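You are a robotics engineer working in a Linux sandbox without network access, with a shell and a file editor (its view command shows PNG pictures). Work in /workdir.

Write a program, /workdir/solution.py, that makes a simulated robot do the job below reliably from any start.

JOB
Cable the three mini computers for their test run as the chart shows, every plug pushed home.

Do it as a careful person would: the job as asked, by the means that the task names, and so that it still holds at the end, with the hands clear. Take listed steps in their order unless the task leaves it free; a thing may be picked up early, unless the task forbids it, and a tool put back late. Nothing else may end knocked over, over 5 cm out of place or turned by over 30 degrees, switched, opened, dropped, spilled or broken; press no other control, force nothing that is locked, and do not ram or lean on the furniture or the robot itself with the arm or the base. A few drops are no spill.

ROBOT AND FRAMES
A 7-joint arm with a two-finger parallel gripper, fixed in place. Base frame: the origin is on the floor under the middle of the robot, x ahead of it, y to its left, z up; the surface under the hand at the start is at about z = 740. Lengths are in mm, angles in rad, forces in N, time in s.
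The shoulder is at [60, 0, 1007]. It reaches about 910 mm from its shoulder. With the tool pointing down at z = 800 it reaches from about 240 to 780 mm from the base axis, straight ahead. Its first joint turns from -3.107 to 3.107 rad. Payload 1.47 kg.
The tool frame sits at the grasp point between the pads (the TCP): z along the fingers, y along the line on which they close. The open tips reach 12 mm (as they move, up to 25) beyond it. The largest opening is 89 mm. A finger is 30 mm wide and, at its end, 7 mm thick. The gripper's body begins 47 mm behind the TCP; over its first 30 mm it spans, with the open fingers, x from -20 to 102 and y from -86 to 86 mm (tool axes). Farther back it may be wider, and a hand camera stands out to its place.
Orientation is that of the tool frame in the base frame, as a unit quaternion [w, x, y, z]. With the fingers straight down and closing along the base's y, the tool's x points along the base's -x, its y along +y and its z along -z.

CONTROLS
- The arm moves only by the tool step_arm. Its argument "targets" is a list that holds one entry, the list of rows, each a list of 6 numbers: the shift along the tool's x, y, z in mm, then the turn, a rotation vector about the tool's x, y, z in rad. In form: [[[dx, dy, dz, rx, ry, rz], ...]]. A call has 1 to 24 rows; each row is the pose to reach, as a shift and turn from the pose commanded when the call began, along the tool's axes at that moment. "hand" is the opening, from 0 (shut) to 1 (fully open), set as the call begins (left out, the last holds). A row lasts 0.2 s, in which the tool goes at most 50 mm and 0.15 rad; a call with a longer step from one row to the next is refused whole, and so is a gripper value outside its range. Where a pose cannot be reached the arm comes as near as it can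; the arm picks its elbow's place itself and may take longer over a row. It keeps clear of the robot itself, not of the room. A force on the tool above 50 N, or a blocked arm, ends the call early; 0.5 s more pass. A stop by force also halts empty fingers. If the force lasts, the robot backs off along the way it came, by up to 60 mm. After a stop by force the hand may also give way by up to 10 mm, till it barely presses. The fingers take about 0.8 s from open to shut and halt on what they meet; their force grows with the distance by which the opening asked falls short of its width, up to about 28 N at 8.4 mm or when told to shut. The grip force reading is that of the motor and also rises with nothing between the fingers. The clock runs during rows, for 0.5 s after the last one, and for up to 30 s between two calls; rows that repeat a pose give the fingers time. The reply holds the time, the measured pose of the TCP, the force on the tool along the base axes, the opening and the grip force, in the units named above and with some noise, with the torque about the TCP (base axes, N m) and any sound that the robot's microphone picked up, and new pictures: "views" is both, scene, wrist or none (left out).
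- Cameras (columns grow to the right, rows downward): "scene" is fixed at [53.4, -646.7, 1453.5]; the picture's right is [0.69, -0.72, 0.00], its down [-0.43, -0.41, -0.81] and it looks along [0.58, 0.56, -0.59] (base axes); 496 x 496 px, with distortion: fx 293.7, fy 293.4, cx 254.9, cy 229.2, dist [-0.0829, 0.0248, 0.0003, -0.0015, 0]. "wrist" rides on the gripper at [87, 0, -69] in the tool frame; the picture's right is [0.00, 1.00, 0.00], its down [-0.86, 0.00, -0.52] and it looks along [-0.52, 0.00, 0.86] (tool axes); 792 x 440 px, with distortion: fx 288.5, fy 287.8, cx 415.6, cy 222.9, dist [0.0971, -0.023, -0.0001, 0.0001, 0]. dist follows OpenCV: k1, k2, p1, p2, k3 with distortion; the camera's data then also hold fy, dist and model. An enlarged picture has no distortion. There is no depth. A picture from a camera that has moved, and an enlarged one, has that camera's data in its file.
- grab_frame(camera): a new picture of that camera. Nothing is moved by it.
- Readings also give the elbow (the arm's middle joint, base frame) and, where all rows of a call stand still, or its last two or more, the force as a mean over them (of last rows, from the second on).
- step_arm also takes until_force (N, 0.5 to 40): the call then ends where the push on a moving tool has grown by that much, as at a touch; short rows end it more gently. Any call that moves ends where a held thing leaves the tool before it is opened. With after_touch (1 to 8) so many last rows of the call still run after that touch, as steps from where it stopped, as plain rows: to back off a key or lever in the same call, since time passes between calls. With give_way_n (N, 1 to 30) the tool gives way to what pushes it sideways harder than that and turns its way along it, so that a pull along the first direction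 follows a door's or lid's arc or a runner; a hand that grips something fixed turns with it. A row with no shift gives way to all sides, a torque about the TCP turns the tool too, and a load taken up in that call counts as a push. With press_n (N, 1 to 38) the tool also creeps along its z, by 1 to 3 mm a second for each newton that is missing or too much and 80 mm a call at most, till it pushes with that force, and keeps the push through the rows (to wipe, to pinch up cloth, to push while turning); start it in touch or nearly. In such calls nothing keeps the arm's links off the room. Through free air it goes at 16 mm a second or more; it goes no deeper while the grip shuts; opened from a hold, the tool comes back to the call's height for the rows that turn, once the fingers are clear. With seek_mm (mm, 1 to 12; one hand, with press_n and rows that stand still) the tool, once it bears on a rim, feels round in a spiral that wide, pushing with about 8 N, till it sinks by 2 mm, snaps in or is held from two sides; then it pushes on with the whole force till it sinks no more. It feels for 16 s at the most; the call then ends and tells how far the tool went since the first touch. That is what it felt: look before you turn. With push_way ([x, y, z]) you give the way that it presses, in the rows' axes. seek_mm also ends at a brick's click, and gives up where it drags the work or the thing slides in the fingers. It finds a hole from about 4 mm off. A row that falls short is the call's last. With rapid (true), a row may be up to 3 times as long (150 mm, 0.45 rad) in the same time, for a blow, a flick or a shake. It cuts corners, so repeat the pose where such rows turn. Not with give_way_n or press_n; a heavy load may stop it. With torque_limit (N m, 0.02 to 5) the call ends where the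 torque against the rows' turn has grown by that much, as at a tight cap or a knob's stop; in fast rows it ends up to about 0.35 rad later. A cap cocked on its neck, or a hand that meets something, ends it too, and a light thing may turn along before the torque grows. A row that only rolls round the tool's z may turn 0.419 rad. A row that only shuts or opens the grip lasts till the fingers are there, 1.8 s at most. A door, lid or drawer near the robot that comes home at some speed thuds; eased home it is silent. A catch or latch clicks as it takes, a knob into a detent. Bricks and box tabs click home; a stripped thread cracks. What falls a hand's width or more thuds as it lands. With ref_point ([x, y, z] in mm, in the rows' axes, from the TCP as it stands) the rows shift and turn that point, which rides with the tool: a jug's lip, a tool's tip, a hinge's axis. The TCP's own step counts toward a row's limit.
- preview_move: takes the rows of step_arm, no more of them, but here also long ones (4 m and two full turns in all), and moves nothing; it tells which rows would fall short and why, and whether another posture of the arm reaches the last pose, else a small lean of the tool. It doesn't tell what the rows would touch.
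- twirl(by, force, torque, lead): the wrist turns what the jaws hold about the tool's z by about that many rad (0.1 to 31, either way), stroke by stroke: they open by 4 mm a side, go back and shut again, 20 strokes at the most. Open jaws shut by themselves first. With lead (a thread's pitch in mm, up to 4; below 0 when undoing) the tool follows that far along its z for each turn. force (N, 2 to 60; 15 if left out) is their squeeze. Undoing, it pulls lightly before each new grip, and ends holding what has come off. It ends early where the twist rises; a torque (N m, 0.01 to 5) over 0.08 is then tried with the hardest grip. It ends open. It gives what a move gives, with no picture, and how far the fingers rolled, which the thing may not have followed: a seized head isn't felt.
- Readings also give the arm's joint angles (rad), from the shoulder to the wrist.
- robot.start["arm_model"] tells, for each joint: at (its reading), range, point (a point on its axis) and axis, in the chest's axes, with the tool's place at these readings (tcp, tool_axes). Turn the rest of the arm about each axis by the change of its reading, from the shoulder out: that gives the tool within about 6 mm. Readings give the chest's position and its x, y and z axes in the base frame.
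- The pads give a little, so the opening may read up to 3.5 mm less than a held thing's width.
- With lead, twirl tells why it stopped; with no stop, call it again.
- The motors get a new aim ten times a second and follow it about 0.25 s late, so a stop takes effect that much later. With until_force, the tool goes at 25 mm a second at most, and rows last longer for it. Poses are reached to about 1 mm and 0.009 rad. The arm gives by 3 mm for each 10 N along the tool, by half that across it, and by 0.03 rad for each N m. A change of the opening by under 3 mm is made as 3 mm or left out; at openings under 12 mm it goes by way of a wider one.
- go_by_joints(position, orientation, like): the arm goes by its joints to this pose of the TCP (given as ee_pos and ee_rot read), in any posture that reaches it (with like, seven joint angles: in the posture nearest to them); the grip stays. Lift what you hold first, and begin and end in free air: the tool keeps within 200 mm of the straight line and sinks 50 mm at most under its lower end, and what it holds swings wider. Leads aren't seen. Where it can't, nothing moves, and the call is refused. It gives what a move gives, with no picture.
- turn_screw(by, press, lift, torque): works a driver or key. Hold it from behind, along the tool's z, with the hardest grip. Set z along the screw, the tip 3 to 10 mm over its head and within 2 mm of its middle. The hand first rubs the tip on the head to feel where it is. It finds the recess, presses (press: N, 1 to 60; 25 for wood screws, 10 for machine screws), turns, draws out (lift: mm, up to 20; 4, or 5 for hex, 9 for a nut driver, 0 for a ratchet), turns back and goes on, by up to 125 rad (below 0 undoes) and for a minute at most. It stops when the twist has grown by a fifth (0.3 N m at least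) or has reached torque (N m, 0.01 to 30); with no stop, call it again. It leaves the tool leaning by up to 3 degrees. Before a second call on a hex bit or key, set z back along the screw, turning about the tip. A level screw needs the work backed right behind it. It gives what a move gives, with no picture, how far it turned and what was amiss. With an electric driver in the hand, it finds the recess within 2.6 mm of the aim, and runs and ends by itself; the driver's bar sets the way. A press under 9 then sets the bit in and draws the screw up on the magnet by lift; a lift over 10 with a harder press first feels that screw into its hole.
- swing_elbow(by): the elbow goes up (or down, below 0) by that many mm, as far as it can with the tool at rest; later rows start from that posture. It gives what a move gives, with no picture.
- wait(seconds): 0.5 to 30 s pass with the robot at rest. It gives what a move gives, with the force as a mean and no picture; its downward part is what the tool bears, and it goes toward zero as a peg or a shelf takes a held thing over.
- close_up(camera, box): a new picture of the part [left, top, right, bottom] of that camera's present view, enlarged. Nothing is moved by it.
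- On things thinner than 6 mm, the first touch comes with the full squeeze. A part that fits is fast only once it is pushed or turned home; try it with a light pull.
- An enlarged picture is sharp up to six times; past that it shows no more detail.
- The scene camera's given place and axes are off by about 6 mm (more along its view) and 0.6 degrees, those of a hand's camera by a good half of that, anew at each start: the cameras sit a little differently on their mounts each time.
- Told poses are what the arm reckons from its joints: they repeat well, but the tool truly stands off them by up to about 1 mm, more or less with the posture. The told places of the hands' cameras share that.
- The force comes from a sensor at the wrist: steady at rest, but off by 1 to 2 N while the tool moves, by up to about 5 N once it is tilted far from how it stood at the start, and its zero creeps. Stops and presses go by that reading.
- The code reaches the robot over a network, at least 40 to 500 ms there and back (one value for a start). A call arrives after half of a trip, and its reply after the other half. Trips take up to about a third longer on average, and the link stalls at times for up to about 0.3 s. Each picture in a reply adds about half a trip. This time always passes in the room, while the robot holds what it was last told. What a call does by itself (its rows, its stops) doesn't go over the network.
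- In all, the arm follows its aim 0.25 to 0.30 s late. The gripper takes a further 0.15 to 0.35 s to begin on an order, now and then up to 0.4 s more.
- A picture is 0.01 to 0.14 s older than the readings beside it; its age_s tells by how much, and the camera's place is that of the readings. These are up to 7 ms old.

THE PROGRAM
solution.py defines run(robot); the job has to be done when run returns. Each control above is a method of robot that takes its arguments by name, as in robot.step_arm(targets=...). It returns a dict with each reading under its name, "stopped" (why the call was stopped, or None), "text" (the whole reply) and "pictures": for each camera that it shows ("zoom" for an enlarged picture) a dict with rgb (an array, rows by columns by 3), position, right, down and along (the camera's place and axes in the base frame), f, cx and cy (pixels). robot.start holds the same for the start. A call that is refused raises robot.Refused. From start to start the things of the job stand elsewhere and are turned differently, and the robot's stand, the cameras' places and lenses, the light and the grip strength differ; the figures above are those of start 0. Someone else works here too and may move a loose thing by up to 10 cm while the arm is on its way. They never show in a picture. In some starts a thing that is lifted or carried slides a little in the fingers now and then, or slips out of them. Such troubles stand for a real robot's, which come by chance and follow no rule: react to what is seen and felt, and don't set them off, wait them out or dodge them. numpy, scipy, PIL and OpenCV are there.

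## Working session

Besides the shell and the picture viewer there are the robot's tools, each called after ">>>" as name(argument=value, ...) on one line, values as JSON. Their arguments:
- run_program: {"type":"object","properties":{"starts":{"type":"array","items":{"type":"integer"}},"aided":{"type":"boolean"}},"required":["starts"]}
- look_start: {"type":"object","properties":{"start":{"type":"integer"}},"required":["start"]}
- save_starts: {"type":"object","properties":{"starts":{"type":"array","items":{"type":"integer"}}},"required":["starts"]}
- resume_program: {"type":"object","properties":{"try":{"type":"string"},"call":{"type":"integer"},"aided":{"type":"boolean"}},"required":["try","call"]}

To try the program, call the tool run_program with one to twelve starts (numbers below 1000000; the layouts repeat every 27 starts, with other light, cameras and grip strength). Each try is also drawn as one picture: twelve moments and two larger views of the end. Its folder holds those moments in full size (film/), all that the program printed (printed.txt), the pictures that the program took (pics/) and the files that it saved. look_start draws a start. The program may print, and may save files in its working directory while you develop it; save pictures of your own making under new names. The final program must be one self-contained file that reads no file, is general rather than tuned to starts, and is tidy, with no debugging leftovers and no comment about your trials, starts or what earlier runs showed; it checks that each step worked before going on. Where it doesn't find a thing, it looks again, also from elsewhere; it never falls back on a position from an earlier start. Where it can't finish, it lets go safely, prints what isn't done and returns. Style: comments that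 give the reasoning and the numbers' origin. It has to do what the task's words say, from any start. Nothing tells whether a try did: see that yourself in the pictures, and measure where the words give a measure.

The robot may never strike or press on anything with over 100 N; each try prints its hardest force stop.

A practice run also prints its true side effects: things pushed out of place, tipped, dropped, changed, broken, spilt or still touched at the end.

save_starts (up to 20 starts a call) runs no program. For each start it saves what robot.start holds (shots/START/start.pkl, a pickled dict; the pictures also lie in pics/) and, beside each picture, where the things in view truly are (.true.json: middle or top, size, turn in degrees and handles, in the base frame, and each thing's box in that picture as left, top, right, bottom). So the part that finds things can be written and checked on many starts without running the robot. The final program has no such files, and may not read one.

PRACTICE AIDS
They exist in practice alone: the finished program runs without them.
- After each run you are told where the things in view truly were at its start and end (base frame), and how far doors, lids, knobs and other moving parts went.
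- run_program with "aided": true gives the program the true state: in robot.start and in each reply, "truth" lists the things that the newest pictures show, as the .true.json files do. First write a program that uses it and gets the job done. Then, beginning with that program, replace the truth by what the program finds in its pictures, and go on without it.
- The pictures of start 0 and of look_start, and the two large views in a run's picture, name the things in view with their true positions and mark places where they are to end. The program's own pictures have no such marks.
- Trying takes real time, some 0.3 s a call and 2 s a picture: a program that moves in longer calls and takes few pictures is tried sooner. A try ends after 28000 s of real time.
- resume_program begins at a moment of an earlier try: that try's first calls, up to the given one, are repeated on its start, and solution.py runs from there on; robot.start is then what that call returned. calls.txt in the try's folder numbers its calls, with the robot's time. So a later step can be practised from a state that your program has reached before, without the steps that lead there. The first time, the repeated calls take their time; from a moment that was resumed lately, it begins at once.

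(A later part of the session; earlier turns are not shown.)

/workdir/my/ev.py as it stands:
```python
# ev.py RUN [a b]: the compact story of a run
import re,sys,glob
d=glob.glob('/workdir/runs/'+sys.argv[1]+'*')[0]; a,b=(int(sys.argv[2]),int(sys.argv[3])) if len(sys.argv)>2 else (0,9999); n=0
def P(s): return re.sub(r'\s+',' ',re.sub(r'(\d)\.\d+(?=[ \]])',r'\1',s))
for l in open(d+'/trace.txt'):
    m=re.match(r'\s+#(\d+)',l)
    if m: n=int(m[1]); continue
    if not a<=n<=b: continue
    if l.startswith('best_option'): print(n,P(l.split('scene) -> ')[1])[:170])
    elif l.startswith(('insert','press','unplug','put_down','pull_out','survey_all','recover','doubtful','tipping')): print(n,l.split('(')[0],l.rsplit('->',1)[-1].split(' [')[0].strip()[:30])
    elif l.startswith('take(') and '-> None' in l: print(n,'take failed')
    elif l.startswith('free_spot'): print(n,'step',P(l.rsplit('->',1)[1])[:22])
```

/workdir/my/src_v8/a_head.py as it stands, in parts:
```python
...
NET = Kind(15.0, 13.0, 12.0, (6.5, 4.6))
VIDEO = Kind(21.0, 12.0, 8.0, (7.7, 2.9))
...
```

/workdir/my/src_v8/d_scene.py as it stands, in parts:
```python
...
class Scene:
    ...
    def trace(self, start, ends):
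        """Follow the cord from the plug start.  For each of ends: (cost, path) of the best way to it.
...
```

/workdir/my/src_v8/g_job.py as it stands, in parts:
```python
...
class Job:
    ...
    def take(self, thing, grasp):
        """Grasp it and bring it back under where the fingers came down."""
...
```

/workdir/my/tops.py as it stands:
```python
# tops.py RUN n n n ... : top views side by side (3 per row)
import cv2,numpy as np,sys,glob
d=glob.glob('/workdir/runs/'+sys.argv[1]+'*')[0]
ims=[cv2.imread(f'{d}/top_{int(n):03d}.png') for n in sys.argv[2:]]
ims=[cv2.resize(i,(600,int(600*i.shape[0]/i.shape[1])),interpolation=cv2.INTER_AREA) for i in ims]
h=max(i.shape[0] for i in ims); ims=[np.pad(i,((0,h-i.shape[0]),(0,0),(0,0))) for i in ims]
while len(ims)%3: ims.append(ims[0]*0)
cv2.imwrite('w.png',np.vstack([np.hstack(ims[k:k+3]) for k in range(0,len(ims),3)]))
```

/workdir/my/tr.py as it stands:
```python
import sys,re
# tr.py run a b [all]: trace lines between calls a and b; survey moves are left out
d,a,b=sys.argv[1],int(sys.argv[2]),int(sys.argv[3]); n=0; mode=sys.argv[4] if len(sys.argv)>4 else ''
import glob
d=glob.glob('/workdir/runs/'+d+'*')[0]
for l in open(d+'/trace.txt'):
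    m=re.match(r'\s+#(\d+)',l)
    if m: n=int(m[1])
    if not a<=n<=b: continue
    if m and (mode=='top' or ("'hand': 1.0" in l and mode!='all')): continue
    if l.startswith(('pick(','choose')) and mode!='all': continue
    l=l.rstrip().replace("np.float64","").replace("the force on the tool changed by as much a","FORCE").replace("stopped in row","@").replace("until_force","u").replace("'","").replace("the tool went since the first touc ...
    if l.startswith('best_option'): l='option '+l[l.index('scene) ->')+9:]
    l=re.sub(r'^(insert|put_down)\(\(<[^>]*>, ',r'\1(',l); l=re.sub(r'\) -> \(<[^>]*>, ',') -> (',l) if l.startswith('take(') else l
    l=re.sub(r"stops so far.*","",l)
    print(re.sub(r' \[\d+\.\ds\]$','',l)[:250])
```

View /workdir/my/w.png

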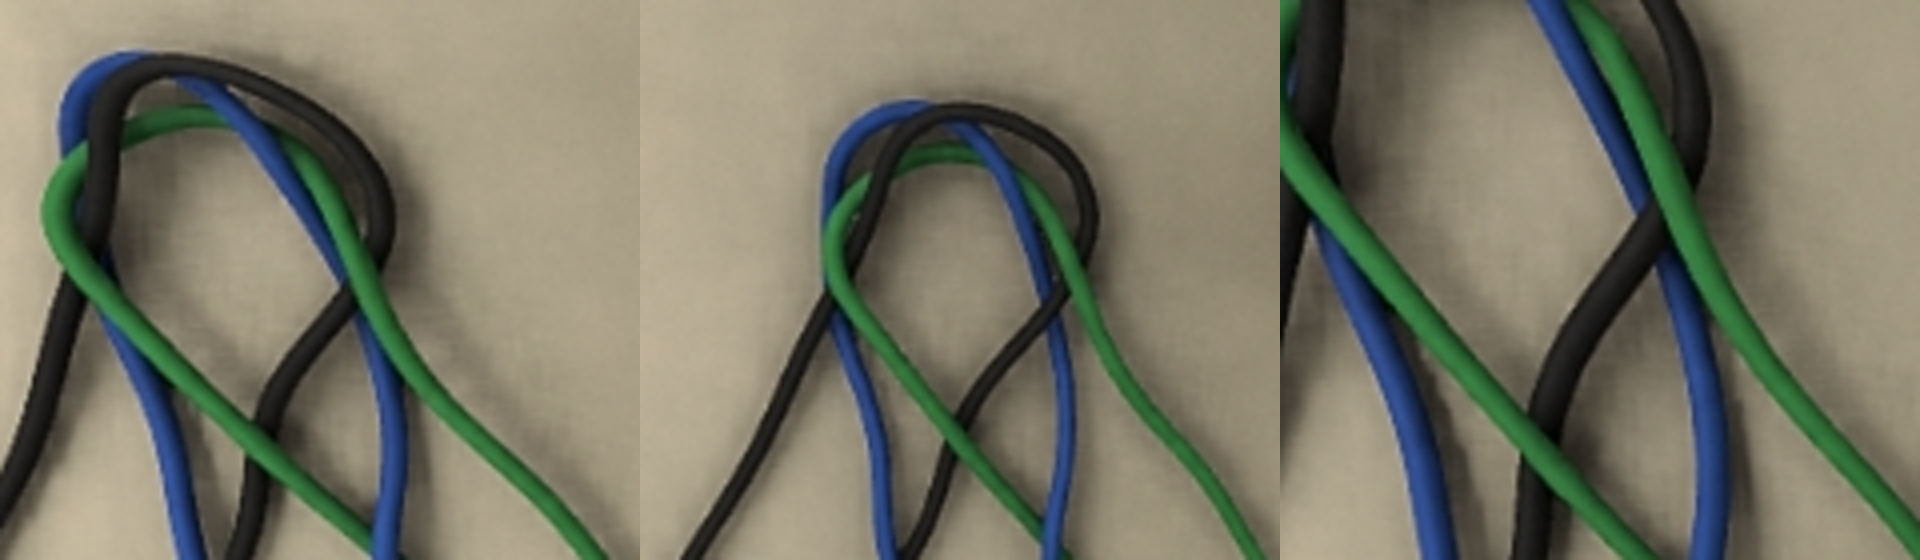

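```bash
cd /workdir/my; python3 tr.py 023_start85 598 612 all | cut -c1-200; python3 tr.py 023_start85 629 641 all | cut -c1-200;  python3 tr.py 023_start85 660 672 all | cut -c1-200; python3 tops.py 023_start85 598 629 660
```

```text
#598 1419s {hand: 1.0} [539.4, 58.0, 880.0] F [0.0, 0.8, -0.1] op 88.9 j 0.054 3.042
take_stock(12 views, (5), -102.87) -> (scene, (Lead(<blue [ 590.  -102.3  749.1] y-64 p-1 r-13 s0.54 > <blue [ 614.9 -134.1  786.9] y-0 p-0 r0 s0.90 BLUE NET> n2)))
option  (32.02, <blue [ 590.  -102.3  749.1] y-64 p-1 r-13 s0.54 >, NETWORK 3, -1, <grasp c30.6 b10 (2, 6) t0.08 shallow e[-25.  25.]>)
free_spot(Lead(<blue [ 590.  -102.3  749.1] y-64 p-1 r-13 s0.54 > <blue [ 614.9 -134.1  786.9] y-0 p-0 r0 s0.90 BLUE NET> n2), <blue [ 590.  -102.3  749.1] y-64 p-1 r-13 s0.54 >, scene, array) -> [-10
#599 1423s {} [539.3, 58.3, 899.7] F [0.2, 0.6, -0.3] op 88.9 j 0.058 3.039
#600 1425s {hand: 1.0} [379.6, 58.2, 1000.7] F [0.0, 0.5, -0.2] op 88.9 j 0.075 3.039
#601 1432s go_b {} [379.7, 79.9, 999.8] F [0.4, 0.9, -0.1] op 88.9 j 0.157 -2.93
#602 1436s {hand: 1.0} [494.8, -3.6, 847.3] F [0.2, 0.7, 0.2] op 88.9 j -0.086 -1.782
#603 1438s {hand: (0.28)} [494.7, -3.5, 847.2] F [0.3, 0.7, 0.2] op 24.4 j -0.086 -1.782
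#604 1441s {u: 5.0} [495.4, -9.5, 781.8] F [0.1, 0.6, 0.0] op 24.4 j -0.089 -1.74
#605 1444s {u: 5.0} [540.7, -9.5, 780.5] F [-2.7, 0.5, 0.0] op 23.5 j -0.08 -1.728  @ 2: FORCE
#606 1445s {hand: 0.32} [540.0, -10.5, 781.0] F [-3.5, 0.3, -0.7] op 27.9 j -0.079 -1.721
#607 1449s {u: 5.0} [535.6, -10.5, 846.8] F [0.3, 0.7, 0.0] op 28.8 j -0.094 -1.77
#608 1450s {hand: 1.0} [537.2, -10.4, 876.1] F [0.4, 0.7, 0.0] op 88.9 j -0.096 -1.789
take(<blue [547.1 -12.2 743.8] y-72 p-0 r0 s0.00 >, <grasp c1.0 b0 (10, 10) t0.08  e[-50.   0.]>) -> None
pull_out(Lead(<blue [ 590.  -102.3  749.1] y-64 p-1 r-13 s0.54 > <blue [ 614.9 -134.1  786.9] y-0 p-0 r0 s0.90 BLUE NET> n2), <blue [ 590.  -102.3  749.1] y-64 p-1 r-13 s0.54 >, scene) -> True
choose() -> (NETWORK 3-BLUE NET, Lead(<blue [ 590.  -102.3  749.1] y-64 p-1 r-13 s0.54 > <blue [ 614.9 -134.1  786.9] y-0 p-0 r0 s0.90 BLUE NET> n2))
#609 1451s {} [537.2, -9.8, 900.5] F [0.0, 0.5, -0.1] op 88.9 j -0.096 -1.801
#610 1453s {hand: 1.0} [379.4, -10.9, 999.6] F [0.4, 0.5, -0.1] op 88.9 j -0.072 -1.878
#611 1459s go_b {} [379.6, -80.3, 1000.2] F [0.4, 0.5, -0.1] op 88.9 j -0.178 2.925
#612 1462s {hand: 1.0} [586.2, -37.4, 880.4] F [0.2, 0.6, -0.2] op 88.9 j -0.082 2.993
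#629 1502s {hand: 1.0} [540.8, -254.4, 879.8] F [0.4, 0.5, -0.3] op 88.9 j -0.274 2.679
take_stock(12 views, (5), -111.67) -> (scene, (Lead(<blue [ 594.8 -111.5  746.4] y-73 p-0 r-0 s0.58 > <blue [ 614.9 -134.1  786.9] y-0 p-0 r0 s0.90 BLUE NET> n2)))
option  (43.80, <blue [ 594.8 -111.5  746.4] y-73 p-0 r-0 s0.58 >, NETWORK 3, -1, <grasp c42.3 b10 (2.5, 2.5) t0.08 shallow e[-35.  35.]>)
free_spot(Lead(<blue [ 594.8 -111.5  746.4] y-73 p-0 r-0 s0.58 > <blue [ 614.9 -134.1  786.9] y-0 p-0 r0 s0.90 BLUE NET> n2), <blue [ 594.8 -111.5  746.4] y-73 p-0 r-0 s0.58 >, scene, array) -> [-104.
#630 1506s {} [540.0, -254.2, 900.8] F [0.2, 0.7, -0.4] op 88.9 j -0.271 2.676
#631 1508s {hand: 1.0} [380.6, -150.4, 1001.0] F [0.6, 0.4, 0.0] op 88.9 j -0.166 2.824
#632 1515s go_b {} [380.1, 79.9, 1000.1] F [0.4, 0.7, -0.3] op 88.9 j 0.166 -2.932
#633 1519s {hand: 1.0} [499.8, 14.6, 848.9] F [0.5, 0.4, -0.2] op 88.9 j -0.122 -1.286
#634 1521s {hand: (0.14)} [499.8, 14.6, 849.0] F [0.5, 0.4, -0.2] op 12.1 j -0.122 -1.286
#635 1524s {u: 5.0} [505.7, -5.7, 783.0] F [0.2, 0.2, -0.5] op 12.1 j -0.129 -1.166
#636 1527s {u: 5.0} [548.2, -6.9, 781.7] F [-2.9, 0.1, -0.6] op 11.7 j -0.168 -1.19  @ 2: FORCE
#637 1529s {hand: 0.19} [547.2, -7.0, 782.4] F [-3.4, -0.3, -1.2] op 15.6 j -0.164 -1.182
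#638 1532s {u: 5.0} [542.5, -6.5, 845.9] F [0.3, 0.3, -2.1] op 16.5 j -0.194 -1.311
#639 1533s {hand: 1.0} [543.9, -6.8, 876.0] F [0.3, 0.1, -0.2] op 88.9 j -0.201 -1.367
take(<blue [561.  -17.7 746.4] y-76 p-0 r0 s0.00 >, <grasp c3.0 b0 (2, 6) t0.32  e[-50.   0.]>) -> None
pull_out(Lead(<blue [ 594.8 -111.5  746.4] y-73 p-0 r-0 s0.58 > <blue [ 614.9 -134.1  786.9] y-0 p-0 r0 s0.90 BLUE NET> n2), <blue [ 594.8 -111.5  746.4] y-73 p-0 r-0 s0.58 >, scene) -> True
choose() -> (NETWORK 3-BLUE NET, Lead(<blue [ 594.8 -111.5  746.4] y-73 p-0 r-0 s0.58 > <blue [ 614.9 -134.1  786.9] y-0 p-0 r0 s0.90 BLUE NET> n2))
#640 1534s {} [544.0, -7.4, 901.0] F [0.4, 0.4, -0.4] op 88.9 j -0.204 -1.412
#641 1536s {hand: 1.0} [379.1, -7.0, 999.8] F [0.3, 0.3, -0.1] op 88.9 j -0.108 -1.637
#660 1584s {hand: 1.0} [540.6, 17.3, 881.1] F [0.4, 0.5, -0.4] op 88.9 j 0.01 3.021
take_stock(6 views, (5), -115.75) -> (scene, (Lead(<blue [ 595.3 -115.5  746.4] y-74 p-0 r-0 s0.62 > <blue [ 614.9 -134.1  786.9] y-0 p-0 r0 s0.90 BLUE NET> n2)))
option  (42.11, <blue [ 595.3 -115.5  746.4] y-74 p-0 r-0 s0.62 >, NETWORK 3, -1, <grasp c40.6 b14 (2.5, 2.5) t0.08 shallow e[-35.  35.]>)
free_spot(Lead(<blue [ 595.3 -115.5  746.4] y-74 p-0 r-0 s0.62 > <blue [ 614.9 -134.1  786.9] y-0 p-0 r0 s0.90 BLUE NET> n2), <blue [ 595.3 -115.5  746.4] y-74 p-0 r-0 s0.62 >, scene, array) -> [-102.
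#661 1588s {} [540.9, 16.8, 899.8] F [0.3, 0.4, -1.0] op 88.9 j 0.01 3.016
#662 1590s {hand: 1.0} [378.9, 16.3, 1000.0] F [0.2, 0.3, -0.7] op 88.9 j -0.026 2.995
#663 1597s go_b {} [380.2, 80.2, 1000.0] F [0.5, 0.3, -0.4] op 88.9 j 0.178 -2.925
#664 1601s {hand: 1.0} [506.7, 2.0, 854.3] F [0.4, 0.6, -0.4] op 88.9 j -0.065 -1.574
#665 1603s {hand: (0.22)} [506.6, 2.0, 854.4] F [0.4, 0.6, -0.3] op 19.6 j -0.065 -1.574
#666 1606s {u: 5.0} [507.5, -3.5, 790.5] F [0.3, 0.6, -0.2] op 19.6 j -0.066 -1.539
#667 1609s {u: 5.0} [547.0, -3.7, 788.5] F [-2.3, 1.0, 0.5] op 19.1 j -0.113 -1.525  @ 2: FORCE
#668 1610s {hand: 0.27} [546.5, -4.0, 788.7] F [-3.9, 1.1, 0.2] op 23.5 j -0.11 -1.518
#669 1613s {u: 5.0} [541.9, -3.8, 846.6] F [0.1, 0.2, -0.6] op 24.4 j -0.124 -1.562
#670 1615s {hand: 1.0} [543.1, -3.9, 875.8] F [0.2, 0.4, -0.3] op 88.9 j -0.129 -1.585
take(<blue [561.   -6.6 749.4] y-83 p-0 r0 s0.00 >, <grasp c2.9 b0 (5, 10) t0.08 shallow e[-50.   0.]>) -> None
pull_out(Lead(<blue [ 595.3 -115.5  746.4] y-74 p-0 r-0 s0.62 > <blue [ 614.9 -134.1  786.9] y-0 p-0 r0 s0.90 BLUE NET> n2), <blue [ 595.3 -115.5  746.4] y-74 p-0 r-0 s0.62 >, scene) -> True
#671 1618s {hand: 1.0} [566.6, 346.3, 880.9] F [0.2, 0.4, -0.5] op 88.9 j 0.253 -2.445
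#672 1621s {hand: 1.0} [361.1, 286.6, 880.3] F [0.5, 0.4, -0.4] op 88.9 j 0.003 -2.508
```

View /workdir/my/w.png

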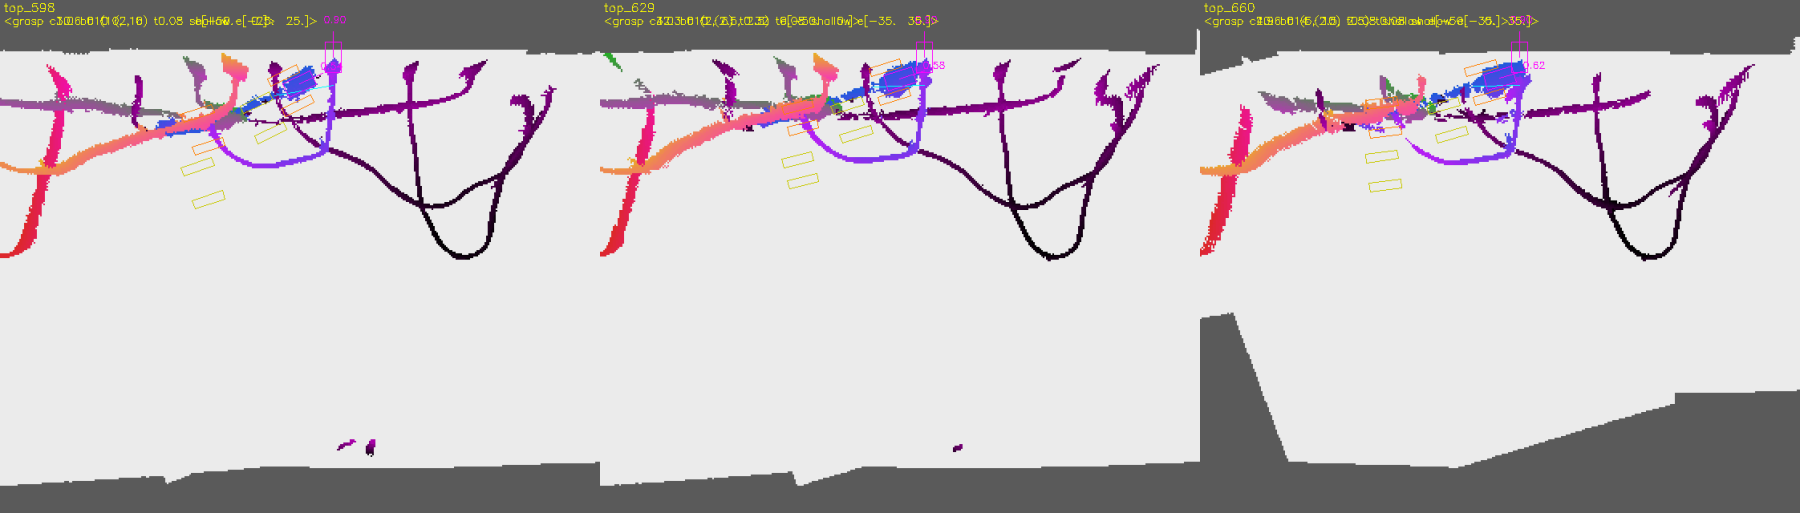

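```bash
cd /workdir/my; python3 ev.py 023_start62 200 720 | cut -c1-150; ls ../runs/023_start62/top_* | tr '\n' ' ' | sed 's#../runs/023_start62/top_##g'
```

```text
214 insert True
223 (26.45, <yellow [639 349 746] y45 p0 r0 s0 >, GREEN VIDEO, 1, <grasp c24 b6 (2, 6) t0 e[-36. 0.]>) [0.2s] 
223 step  [-93 -48 0. ] [0.0s] 
239 pull_out True
248 (5.40, <yellow [614 272 746] y2 p0 r0 s0 >, GREEN VIDEO, -1, <grasp c4 b10 (6, 2) t0 e[-35. 35.]>) [0.3s] 
248 step  [-60 52 0. ] [0.0s] 
258 pull_out True
264 (6.37, <yellow [520 253 746] y-45 p-0 r0 s0 >, GREEN VIDEO, -1, <grasp c4 b6 (5, 5) t0 shallow e[-25. -25.]>) [0.1s] 
299 insert True
318 press_again None
327 (0.77, <black [ 623 -130 746] y30 p0 r0 s0 >, HUB A, 1, <grasp c0 b6 (5, 5) t0 e[0. 0.]>) [0.1s] 
346 insert True
355 (2.10, <black [604 -94 746] y33 p0 r-0 s0 >, RED 12V, 1, <grasp c1 b6 (5, 5) t0 e[-12. 0.]>) [0.1s] 
373 insert True
382 (0.69, <black [ 615 -238 746] y17 p0 r-0 s0 >, HUB B, 1, <grasp c0 b6 (5, 5) t0 e[0. 0.]>) [0.1s] 
399 insert True
408 (2.58, <black [ 622 -179 746] y28 p0 r0 s0 >, GREEN 12V, 1, <grasp c1 b6 (5, 5) t0 e[17. 17.]>) [0.1s] 
429 insert True
438 (0.56, <black [ 607 -319 746] y27 p-0 r-0 s0 >, HUB C, 1, <grasp c0 b6 (5, 5) t0 e[0. 0.]>) [0.1s] 
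456 insert True
465 (32.32, <black [ 659 -248 746] y0 p0 r0 s0 >, BLUE 12V, 1, <grasp c31 b18 (5, 5) t0 e[-25. -25.]>) [0.3s] 
465 step  [-55 -89 0. ] [0.0s] 
475 pull_out True
481 (4.17, <black [ 646 -269 746] y10 p0 r-0 s0 >, BLUE 12V, 1, <grasp c3 b14 (5, 5) t0 e[ -0. -50.]>) [0.1s] 
488 (4.17, <black [ 646 -269 746] y11 p-0 r-0 s0 >, BLUE 12V, 1, <grasp c3 b14 (5, 5) t0 e[ -0. -50.]>) [0.1s] 
497 take failed
503 (41.82, <black [ 665 -277 746] y-55 p-0 r0 s0 >, BLUE 12V, 0, <grasp c39 b21 (2, 6) t0 shallowFLIP e[-35. -35.]>) [0.1s] 
503 step  [-65 -45 0. ] [0.0s] 
518 pull_out True
533 survey_all scene
542 (28.08, <black [ 654 -275 746] y-41 p0 r0 s0 >, BLUE 12V, 0, <grasp c25 b6 (2, 6) t0 FLIP e[-35. -35.]>) [0.1s] 
542 step  [-75 -25 0. ] [0.0s] 
560 pull_out True
566 (13.07, <black [ 644 -260 746] y-39 p0 r0 s0 >, BLUE 12V, 0, <grasp c11 b21 (2, 6) t0 shallowFLIP e[-35. -35.]>) [0.0s] 
576 take failed
585 (28.21, <black [ 659 -287 746] y-64 p0 r0 s0 >, BLUE 12V, 0, <grasp c26 b6 (2, 6) t0 shallowFLIP e[-35. -35.]>) [0.0s] 
585 step  [-80. 0 0. ] [0.0s] 
595 pull_out True
601 (29.45, <black [ 648. -290 746] y-55 p-0 r0 s0 >, BLUE 12V, 0, <grasp c27 b21 (2, 6) t0 FLIP e[-50. 0.]>) [0.1s] 
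601 step  [-71 -35 0. ] [0.0s] 
616 pull_out True
631 survey_all scene
637 (6.42, <black [ 629 -293 746] y-54 p-0 r-0 s0 >, BLUE 12V, 0, <grasp c4 b18 (2, 6) t0 FLIP e[-36. 0.]>) [0.0s] 
651 take failed
660 (24.18, <black [ 631 -312 746] y-64 p0 r0 s0 >, BLUE 12V, 0, <grasp c21 b6 (5, 5) t0 FLIP e[-17. -17.]>) [0.0s] 
660 step  [-60. -2 0. ] [0.0s] 
677 pull_out True
686 (3.32, <black [ 509 -324 746] y-111 p-0 r-0 s0 >, BLUE 12V, 0, <grasp c0 b6 (5, 5) t0 FLIP e[0. 0.]>) [0.0s] 
707 insert True
029.png 038.png 064.png 089.png 115.png 140.png 167.png 195.png 223.png 248.png 264.png 327.png 355.png 382.png 408.png 438.png 465.png 481.png 488.png 503.png 533.png 542.png 566.png 585.png 601.png 631.png 637.png 660.png 686.png 
```

```bash
cd /workdir/my; python3 tr.py 023_start62 465 497 all | cut -c1-170 | grep -v "^choose\|^take_stock"; python3 tops.py 023_start62 438 465 481 503 542 566
```

```text
#465 1090s {hand: 1.0} [592.8, -186.2, 880.0] F [0.4, -0.1, -0.8] op 88.8 j 0.173 2.62   
option  (32.32, <black [ 659.4 -248.4  746.5] y0 p0 r0 s0.68 >, BLUE 12V, 1, <grasp c31.8 b18 (5, 5) t0.40  e[-25. -25.]>)
free_spot(Lead(<black [ 659.4 -248.4  746.5] y0 p0 r0 s0.68 > <black [ 666.7 -284.6  787.5] y0 p0 r0 s0.90 HUB C> n78), <black [ 659.4 -248.4  746.5] y0 p0 r0 s0.68 >, sc
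#466 1095s {hand: 1.0} [548.0, -247.5, 847.3] F [-0.2, -0.6, -0.8] op 88.8 j 0.129 2.248   
#467 1097s {hand: (0.28)} [548.0, -247.5, 847.4] F [0.0, -0.7, -0.8] op 24.1 j 0.129 2.248   
#468 1100s {u: 5.0} [554.2, -245.8, 782.4] F [0.2, -0.9, -0.6] op 24.1 j 0.063 2.168   
#469 1103s {u: 4} [556.1, -245.5, 766.5] F [0.2, -0.7, -0.8] op 24.1 j 0.047 2.15   
#470 1104s {hand: 0.0} [556.1, -245.6, 766.6] F [0.2, -0.8, -0.7] op 3.3 j 0.047 2.15   
take(<black [ 557.  -248.   742.7] y7 p0 r0 s0.00 >, <grasp c-1.0 b0 (10, 10) t0.08  e[0. 0.]>) -> ([ 0.7 -0.  24.2], 0.08, False)
#471 1106s {u: 5.0} [556.2, -245.4, 775.0] F [0.3, -0.7, -0.9] op 3.3 j 0.054 2.161   
#472 1110s {u: 5.0} [500.7, -335.9, 775.5] F [0.3, -0.6, -0.5] op 3.3 j -0.131 1.951   
#473 1112s {hand: 0.18} [500.9, -335.7, 775.5] F [0.2, -0.7, -0.4] op 15.8 j -0.131 1.953   
#474 1116s {u: 5.0} [495.7, -335.6, 844.3] F [0.2, -0.7, -0.8] op 15.8 j -0.065 2.03   
#475 1117s {hand: 1.0} [496.1, -335.5, 874.9] F [-0.3, -0.6, -0.5] op 88.8 j -0.038 2.068   
pull_out(Lead(<black [ 603.7 -338.5  746.5] y0 p0 r0 s0.68 > <black [ 666.7 -284.6  787.5] y0 p0 r0 s0.90 HUB C> n78), <black [ 603.7 -338.5  746.5] y0 p0 r0 s0.68 >, sce
#476 1119s {hand: 1.0} [617.2, -281.5, 891.6] F [0.3, -0.6, -0.5] op 88.8 j -0.038 2.463   
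#477 1121s {hand: 1.0} [503.3, -211.3, 902.6] F [0.3, -0.6, -0.8] op 88.8 j 0.264 2.571   
#478 1124s {hand: 1.0} [438.0, -287.4, 922.6] F [0.4, -0.5, -0.4] op 88.8 j 0.182 2.429   
#479 1126s {hand: 1.0} [413.5, -409.1, 921.9] F [0.3, -0.5, -0.8] op 88.8 j -0.134 2.152   
#480 1128s {hand: 1.0} [523.6, -351.6, 879.3] F [0.1, -0.7, -1.0] op 88.8 j -0.103 2.327   
#481 1130s {hand: 1.0} [571.2, -408.6, 891.1] F [0.2, -0.5, -0.6] op 88.8 j -0.309 2.281   
option  (4.17, <black [ 646.2 -269.3  746.5] y10 p0 r-0 s0.88 >, BLUE 12V, 1, <grasp c3.5 b14 (5, 5) t0.40  e[ -0. -50.]>)
#482 1134s {hand: 1.0} [589.4, -327.1, 849.8] F [0.3, -1.0, -0.5] op 88.8 j -0.216 1.789   
pick((4.17, <black [ 646.2 -269.3  746.5] y10 p0 r-0 s0.88 >, BLUE 12V, 1, <grasp c3.5 b14 (5, 5) t0.40  e[ -0. -50.]>), scene) -> None
#483 1137s {hand: 1.0} [616.4, -322.9, 891.0] F [0.1, -0.6, -0.5] op 88.8 j -0.152 2.423   
#484 1139s {hand: 1.0} [503.1, -393.1, 901.7] F [0.3, -0.3, -0.2] op 88.8 j -0.202 2.265   
#485 1141s {hand: 1.0} [437.4, -318.3, 922.1] F [0.3, -0.8, -0.3] op 88.8 j 0.086 2.363   
#486 1144s {hand: 1.0} [412.7, -158.4, 922.7] F [0.2, -0.8, -0.4] op 88.8 j 0.396 2.84   
#487 1146s {hand: 1.0} [523.2, -252.6, 880.3] F [0.2, -0.3, -0.5] op 88.8 j 0.12 2.489   
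#488 1148s {hand: 1.0} [592.3, -171.9, 880.5] F [0.1, -0.7, -0.4] op 88.8 j 0.187 2.651   
option  (4.17, <black [ 646.1 -269.1  746.5] y11 p-0 r-0 s0.80 >, BLUE 12V, 1, <grasp c3.5 b14 (5, 5) t0.40  e[ -0. -50.]>)
#489 1152s {hand: 1.0} [590.4, -328.4, 849.4] F [0.3, -0.7, -0.1] op 88.8 j -0.239 1.761   
#490 1154s {hand: (0.25)} [590.0, -328.7, 849.5] F [0.4, -0.9, -0.2] op 21.4 j -0.241 1.759   
#491 1158s {u: 5.0} [617.0, -322.0, 783.0] F [0.1, -0.8, -0.5] op 21.4 j -0.274 1.7   
#492 1161s {u: 5.0} [615.7, -291.3, 783.3] F [-1.8, -1.4, -0.5] op 21.1 j -0.197 1.705  @ 2: FORCE 
#493 1162s {hand: 0.29} [616.9, -292.3, 783.4] F [-1.3, -2.2, -0.8] op 25.1 j -0.199 1.705   
#494 1164s {u: 5.0} [613.6, -291.2, 808.7] F [-3.2, 0.0, -1.4] op 25.7 j -0.175 1.745  @ 2: FORCE 
#495 1166s {u: 5.0, hand: 0.36} [595.7, -269.2, 808.5] F [0.1, -1.4, -0.7] op 31.7 j -0.138 1.726   
#496 1169s {u: 5.0} [589.9, -270.9, 845.6] F [0.0, -0.6, -0.4] op 31.7 j -0.106 1.796   
#497 1170s {hand: 1.0} [590.6, -271.1, 874.4] F [0.3, -1.0, -0.3] op 88.4 j -0.082 1.864   
take(<black [ 645.5 -269.2  746.5] y11 p0 r-0 s0.65 >, <grasp c3.5 b14 (5, 5) t0.40  e[ -0. -50.]>) -> None
pick((4.17, <black [ 645.5 -269.2  746.5] y11 p0 r-0 s0.65 >, BLUE 12V, 1, <grasp c3.5 b14 (5, 5) t0.40  e[ -0. -50.]>), scene) -> None
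```

View /workdir/my/w.png

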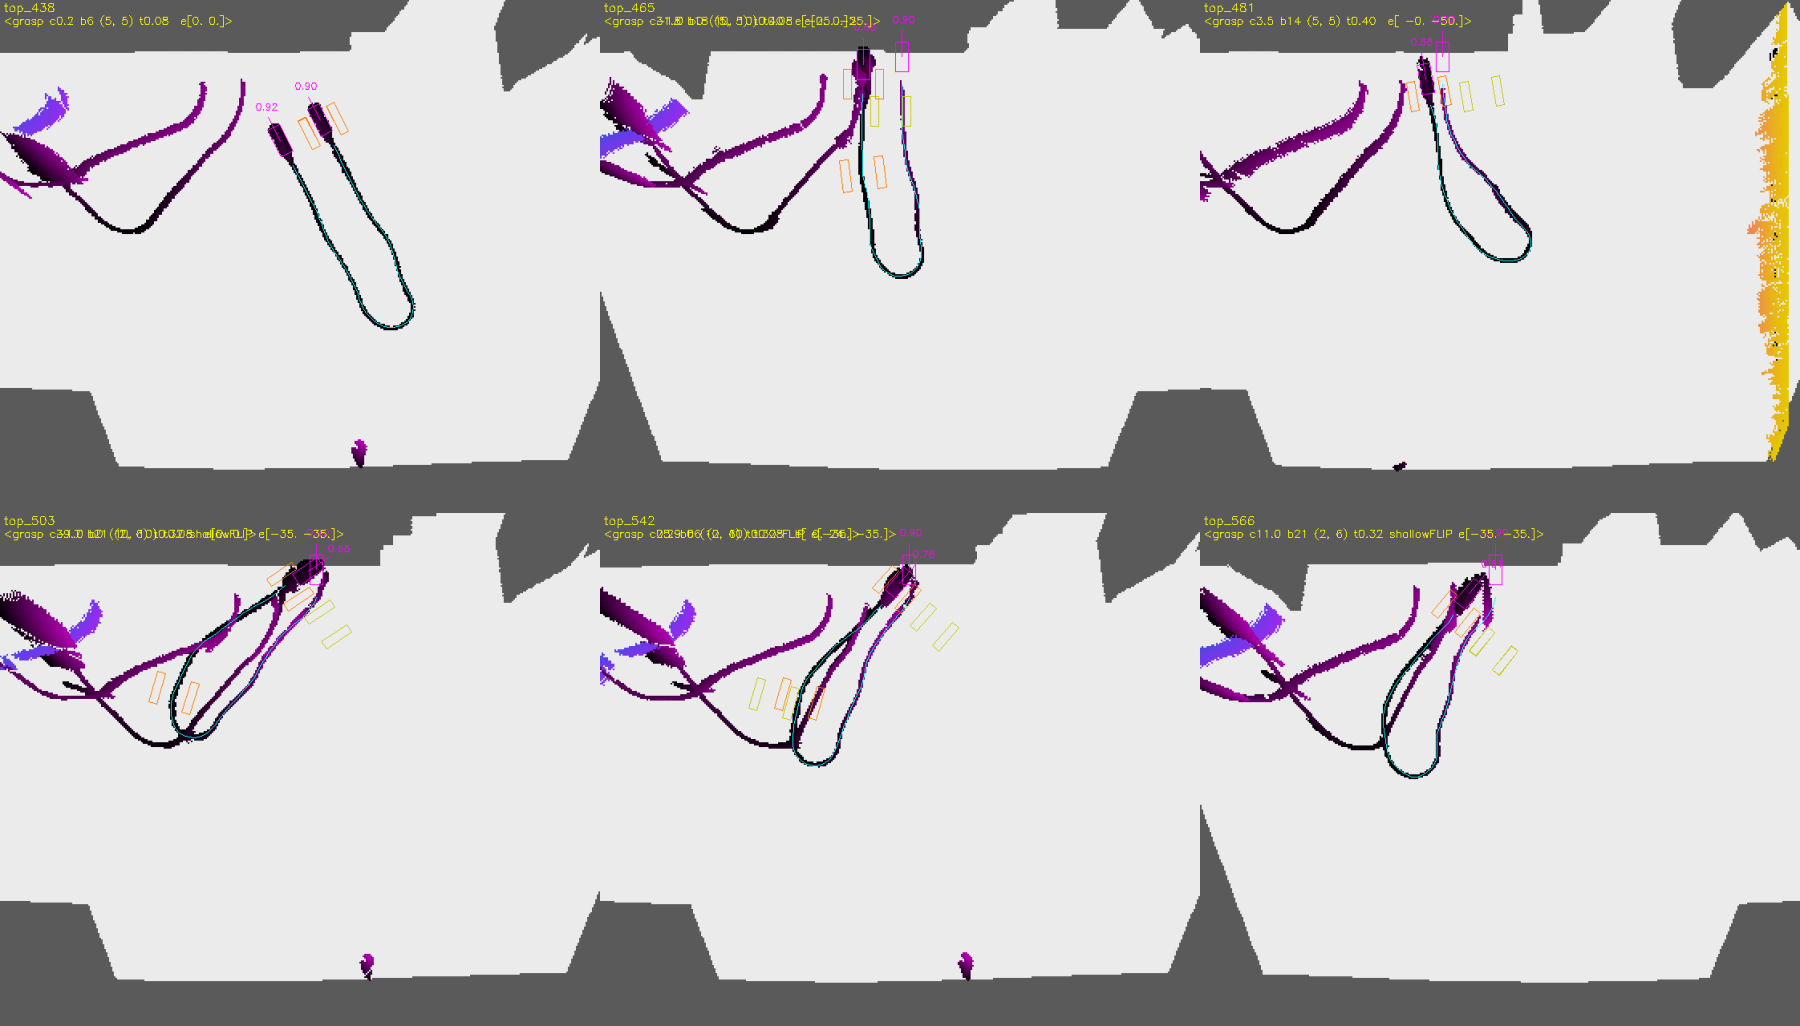

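```bash
cd /workdir/my; cat > pulls.py <<'P'
import glob,re,sys,numpy as np
num=r'(-?\d+\.?\d*)'
def plug(s):
    m=re.search(r'<(\w+) \[\s*'+num+r'\s+'+num+r'\s+'+num+r'\s*\] y'+num,s); return m.group(1),np.array([float(m.group(i)) for i in (2,3,4)]),float(m.group(5))
for d in sorted(sum([glob.glob('/workdir/runs/%s_*'%r) for r in sys.argv[1:]],[])):
    try: L=open(d+'/trace.txt').read().splitlines()
    except: continue
    opt=None; pend=None; call=0
    for l in L:
        if l.startswith('#'): call=l.split()[0]
        if l.startswith('option') and '<' in l:
            o=plug(l)+(float(re.search(r'grasp c'+num,l).group(1)),)
            if pend and pend[0][0]==o[0]:
                p,c,st,begun,cl=pend
                print(d[-11:],cl,p[0][:3],'B' if begun else 'f','k%3.0f'%np.linalg.norm(c[1]-p[1]),'yaw%4.0f'%p[2],'cyaw%4.0f'%c[2],'step',st.round(),'moved',(o[1]-p[1])[:2].round(),'yaw%4.0f'%o[2],'cost %.0f->%.0f'%(p[3],o[3]))
            pend=None; opt=o; st=None; cord=None
        if l.startswith('free_spot'):
            m=re.search(r'-> \[\s*'+num+r'\s+'+num,l); st=np.array([float(m.group(1)),float(m.group(2))]) if m else None
        if l.startswith('take(') and 's0.00' in l and not l.rstrip().endswith('None'): cord=plug(l)
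        if l.startswith('pull_out') and opt and st is not None and cord is not None:
            pend=opt,cord,st,bool(re.search('(NET|12V|HUB|VIDEO|NETWORK)',l)),call
P
python3 pulls.py 013 014 022 023
```

```text
(no output)
```

```bash
cd /workdir/my; ls ../runs/023_start62/ | head -5; grep -n "^option\|^free_spot\|^pull_out\|^take(" ../runs/023_start62/trace.txt | sed -n 14,24p | cut -c1-60,200-330; head -c 600 ../runs/023_start62/trace.txt; cat tr.py
```

```text
calls.txt
film
film.png
final.png
log.pkl
361:take(<yellow [520.9 253.  746.5] y-45 p-0 r0 s0.91 >, <g
435:take(<black [ 623.9 -130.8  746.5] y30 p0 r0 s0.90 >, <g
476:take(<black [604.5 -94.3 746.5] y33 p0 r-0 s0.93 >, <gra
510:take(<black [ 615.7 -238.5  746.5] y17 p0 r-0 s0.94 >, <
550:take(<black [ 622.2 -179.9  746.5] y29 p-0 r-0 s0.78 >, 
586:take(<black [ 607.4 -320.   746.5] y27 p-0 r0 s0.92 >, <
618:free_spot(Lead(<black [ 659.4 -248.4  746.5] y0 p0 r0 s0.3   0. ] [0.0s]
624:take(<black [ 557.  -248.   742.7] y7 p0 r0 s0.00 >, <gr
630:pull_out(Lead(<black [ 603.7 -338.5  746.5] y0 p0 r0 s0.
660:take(<black [ 645.5 -269.2  746.5] y11 p0 r-0 s0.65 >, <
671:free_spot(Lead(<black [ 665.2 -277.3  746.5] y-55 p-0 r0.9 -45.3   0. ] [0.0s]
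      #1 1s step {} [390.9, 20.5, 1089.2] F [0.0, 0.0, 0.0] op 88.8 j 1.288 -2.492  
      #2 2s step {'hand': 1.0} [379.6, 20.3, 1000.4] F [0.0, 0.2, 0.2] op 88.8 j 1.232 -2.445  
      #3 4s go_b {} [380.1, 80.4, 999.6] F [-0.1, -0.2, 0.0] op 88.8 j 0.152 -2.936  
      #4 7s step {'hand': 1.0} [379.7, -0.3, 1000.5] F [0.2, -0.1, 0.5] op 88.8 j 0.213 -2.887  
      #5 10s step {'hand': 1.0} [587.3, 208.1, 898.6] F [-0.3, -0.1, 0.5] op 88.8 j 0.3 -2.21  
      #6 12s step {'hand': 1.0} [622.9, 245.0, 911.8] F [-0.1, -0.5, 0.3] op 88.8 j 0.426 -1.73  
      #7 15s step {'hand': 1.0} [650.2, 20import sys,re
# tr.py run a b [all]: trace lines between calls a and b; survey moves are left out
d,a,b=sys.argv[1],int(sys.argv[2]),int(sys.argv[3]); n=0; mode=sys.argv[4] if len(sys.argv)>4 else ''
import glob
d=glob.glob('/workdir/runs/'+d+'*')[0]
for l in open(d+'/trace.txt'):
    m=re.match(r'\s+#(\d+)',l)
    if m: n=int(m[1])
    if not a<=n<=b: continue
    if m and (mode=='top' or ("'hand': 1.0" in l and mode!='all')): continue
    if l.startswith(('pick(','choose')) and mode!='all': continue
    l=l.rstrip().replace("np.float64","").replace("the force on the tool changed by as much a","FORCE").replace("stopped in row","@").replace("until_force","u").replace("'","").replace("the tool went since the first touch","went").replace('      #','#').replace(' step','')
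    if l.startswith('best_option'): l='option '+l[l.index('scene) ->')+9:]
    l=re.sub(r'^(insert|put_down)\(\(<[^>]*>, ',r'\1(',l); l=re.sub(r'\) -> \(<[^>]*>, ',') -> (',l) if l.startswith('take(') else l
    l=re.sub(r"stops so far.*","",l)
    print(re.sub(r' \[\d+\.\ds\]$','',l)[:250])
```

```bash
cd /workdir/my; sed -i "s/    for l in L:/    for l in map(str.strip,L):/; s/if l.startswith('option') and '<' in l:/if l.startswith('best_option') and 'grasp c' in l:\n            l=l[l.index('scene) ->'):]/; s/'s0.00' in l and not l.rstrip().endswith('None')/'s0.00' in l and '-> None' not in l/" pulls.py; python3 pulls.py 013 014 022 023
```

```text
013_start41 #180 red B k 89 yaw   1 cyaw  -9 step [-72.  35.] moved [-44.  -9.] yaw -20 cost 8->2
013_start41 #353 yel B k 47 yaw  12 cyaw  10 step [-60.  53.] moved [ -5. -33.] yaw -24 cost 7->7
013_start41 #372 yel B k 48 yaw -24 cyaw -22 step [-80.   7.] moved [-86. -49.] yaw -64 cost 7->2
013_start41 #564 bla f k 46 yaw -55 cyaw -59 step [-60.   8.] moved [ -24. -132.] yaw  -2 cost 0->1
013_start41 #722 bla f k 46 yaw -68 cyaw -78 step [ 6. 60.] moved [ 0. 58.] yaw -75 cost 0->0
013_start41 #807 bla f k 46 yaw -81 cyaw -93 step [36. 48.] moved [31. 47.] yaw -82 cost 0->0
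013_start41 #877 bla f k 61 yaw -61 cyaw -80 step [ 7. 60.] moved [12. 41.] yaw -52 cost 0->0
013_start41 #959 bla f k 47 yaw -82 cyaw -96 step [51. 32.] moved [52. 30.] yaw -77 cost 1->0
013_start41 #1041 bla f k 46 yaw -60 cyaw -72 step [33. 50.] moved [48. 36.] yaw -42 cost 0->0
013_start42 #494 bla B k104 yaw -25 cyaw -14 step [-75. -27.] moved [-21.  58.] yaw  12 cost 22->8
013_start42 #510 bla B k 60 yaw  12 cyaw   8 step [-72. -34.] moved [-28.  29.] yaw  37 cost 8->3
013_start43 #107 gre B k 58 yaw -51 cyaw -40 step [-74.  31.] moved [-72.  34.] yaw -53 cost 22->0
013_start43 #452 bla B k 74 yaw  -3 cyaw  -7 step [-79. -14.] moved [-37.  48.] yaw  33 cost 6->2
013_start43 #526 bla B k 92 yaw  -1 cyaw   7 step [-55. -90.] moved [ -4. -14.] yaw  12 cost 5->4
013_start43 #542 bla B k 89 yaw  12 cyaw   9 step [-54. -27.] moved [-17.  33.] yaw  24 cost 4->8
013_start44 #409 bla B k132 yaw -48 cyaw -26 step [-44. -40.] moved [ 7. -9.] yaw -37 cost 22->21
013_start44 #428 bla B k 47 yaw -37 cyaw -37 step [-51. -32.] moved [-74. -56.] yaw -80 cost 21->0
013_start44 #546 blu B k 46 yaw -40 cyaw -44 step [-104.   18.] moved [-186.    4.] yaw -99 cost 7->1
014_start45 #457 bla B k 89 yaw   5 cyaw   9 step [-94. -47.] moved [-61.  14.] yaw  34 cost 11->2
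014_start46 #339 red B k116 yaw  61 cyaw -10 step [-103.   19.] moved [   5. -101.] yaw -15 cost 3->0
014_start46 #455 yel B k 62 yaw   9 cyaw  19 step [-67.  43.] moved [-3.  1.] yaw -15 cost 28->24
014_start46 #474 yel B k 60 yaw -15 cyaw -11 step [-80.  -8.] moved [-62. -62.] yaw -48 cost 24->2
014_start46 #678 bla B k 89 yaw -14 cyaw -10 step [-60. -53.] moved [-1. -1.] yaw  -1 cost 27->23
014_start46 #694 bla B k106 yaw  -1 cyaw   4 step [-63. -49.] moved [-15.  19.] yaw   6 cost 23->3
014_start46 #765 red B k 46 yaw -32 cyaw -32 step [-48. -36.] moved [-16. -35.] yaw -44 cost 6->0
014_start47 #258 blu B k 62 yaw  -2 cyaw   2 step [-58.  16.] moved [-68. -17.] yaw -37 cost 22->1
014_start47 #355 bla B k 90 yaw  -6 cyaw   1 step [-101.   30.] moved [-24.  69.] yaw  16 cost 34->3
014_start47 #387 bla B k 48 yaw  17 cyaw  13 step [-98.  39.] moved [-152.   93.] yaw  75 cost 4->0
014_start47 #507 gre f k 61 yaw  23 cyaw  21 step [-34. -50.] moved [-29. -52.] yaw  18 cost 7->1
014_start48 #222 blu B k145 yaw -88 cyaw -27 step [-72.  36.] moved [-22. 227.] yaw  24 cost 46->23
014_start48 #250 blu B k 48 yaw  24 cyaw  23 step [-57. -88.] moved [   3. -106.] yaw -21 cost 23->2
014_start48 #418 yel B k179 yaw  -5 cyaw -28 step [-75.  74.] moved [-76.  34.] yaw   7 cost 10->4
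014_start48 #694 yel B k101 yaw  -4 cyaw -39 step [18. 57.] moved [1. 4.] yaw -11 cost 6->2
014_start48 #773 yel B k 59 yaw  31 cyaw  56 step [-18. -57.] moved [-33. -39.] yaw  51 cost 1->1
014_start49 #130 red B k104 yaw  57 cyaw -57 step [-55.  23.] moved [-80. -42.] yaw -57 cost 10->0
014_start49 #444 bla B k 75 yaw   8 cyaw   7 step [-79. -10.] moved [-44.  52.] yaw  35 cost 9->3
014_start50 #392 bla B k 76 yaw  27 cyaw  24 step [-96. -43.] moved [-83.   9.] yaw  66 cost 7->3
022_start52 #320 bla B k 59 yaw   2 cyaw   1 step [-57. -19.] moved [-41.  -3.] yaw  15 cost 22->0
022_start52 #493 bla B k104 yaw  12 cyaw  21 step [-98. -37.] moved [-131.    3.] yaw  63 cost 9->0
022_start53 #430 bla B k 59 yaw -39 cyaw -40 step [-78. -16.] moved [-88. -38.] yaw -73 cost 4->1
022_start54 #397 bla B k 44 yaw -34 cyaw -38 step [-78. -19.] moved [-108.  -64.] yaw -65 cost 22->0
022_start55 #410 bla B k 91 yaw  -2 cyaw   2 step [-63. -84.] moved [-109.   23.] yaw  56 cost 26->0
022_start58 #77 red B k 59 yaw -54 cyaw -56 step [34. 49.] moved [30. 46.] yaw -56 cost 4->0
022_start58 #396 bla B k 59 yaw  17 cyaw  15 step [-76.  26.] moved [-90.  80.] yaw  69 cost 24->2
023_start59 #416 bla B k 42 yaw  17 cyaw  14 step [-90. -55.] moved [-38.  27.] yaw  27 cost 5->0
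023_start61 #420 bla B k 87 yaw  20 cyaw  18 step [-100.  -33.] moved [-73.   9.] yaw  48 cost 8->2
023_start62 #239 yel B k 42 yaw  45 cyaw  45 step [-93. -48.] moved [-26. -77.] yaw   2 cost 25->4
023_start62 #258 yel B k110 yaw   2 cyaw -41 step [-61.  52.] moved [-93. -19.] yaw -45 cost 4->5
023_start62 #475 bla B k102 yaw   0 cyaw   7 step [-55. -89.] moved [-13. -21.] yaw  10 cost 32->4
023_start62 #518 bla B k170 yaw -55 cyaw -17 step [-66. -45.] moved [-11.   2.] yaw -41 cost 40->26
023_start62 #560 bla B k143 yaw -41 cyaw -16 step [-76. -25.] moved [-10.  15.] yaw -39 cost 26->11
023_start62 #595 bla B k184 yaw -64 cyaw  -0 step [-80.   0.] moved [-11.  -2.] yaw -55 cost 26->27
023_start62 #616 bla B k159 yaw -55 cyaw -42 step [-72. -36.] moved [-18.  -3.] yaw -54 cost 27->4
023_start62 #677 bla B k 57 yaw -64 cyaw -67 step [-60.  -2.] moved [-122.  -12.] yaw-111 cost 22->1
023_start63 #438 bla B k 40 yaw -75 cyaw -76 step [-55.  25.] moved [-53.  25.] yaw -85 cost 4->1
023_start64 #243 yel B k 69 yaw  -7 cyaw  -8 step [-79. -13.] moved [-61. -40.] yaw -38 cost 5->1
023_start64 #391 bla B k 57 yaw  43 cyaw  43 step [-79. -11.] moved [-108.    8.] yaw  83 cost 4->0
023_start64 #469 bla B k 97 yaw  -1 cyaw   2 step [-62. -85.] moved [ -3. -27.] yaw   6 cost 31->4
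023_start64 #485 bla B k117 yaw   6 cyaw  14 step [-70. -78.] moved [-32. -27.] yaw  -3 cost 4->1
023_start67 #151 red B k 63 yaw  25 cyaw -52 step [-22.  56.] moved [-47.  -4.] yaw -59 cost 8->1
023_start67 #458 bla B k 56 yaw -45 cyaw -45 step [-79. -10.] moved [-132.  -44.] yaw -98 cost 4->1
023_start85 #79 red B k 58 yaw -55 cyaw -52 step [30. 52.] moved [32. 52.] yaw -51 cost 4->0
023_start85 #367 bla B k 40 yaw -13 cyaw -18 step [-66. -82.] moved [ 2. 26.] yaw   4 cost 23->22
023_start85 #383 bla B k 69 yaw   4 cyaw   8 step [-79.  13.] moved [-74.  77.] yaw  55 cost 22->2
023_start85 #514 blu f k 70 yaw -57 cyaw -71 step [-99.  36.] moved [-144.   37.] yaw-103 cost 6->0
```

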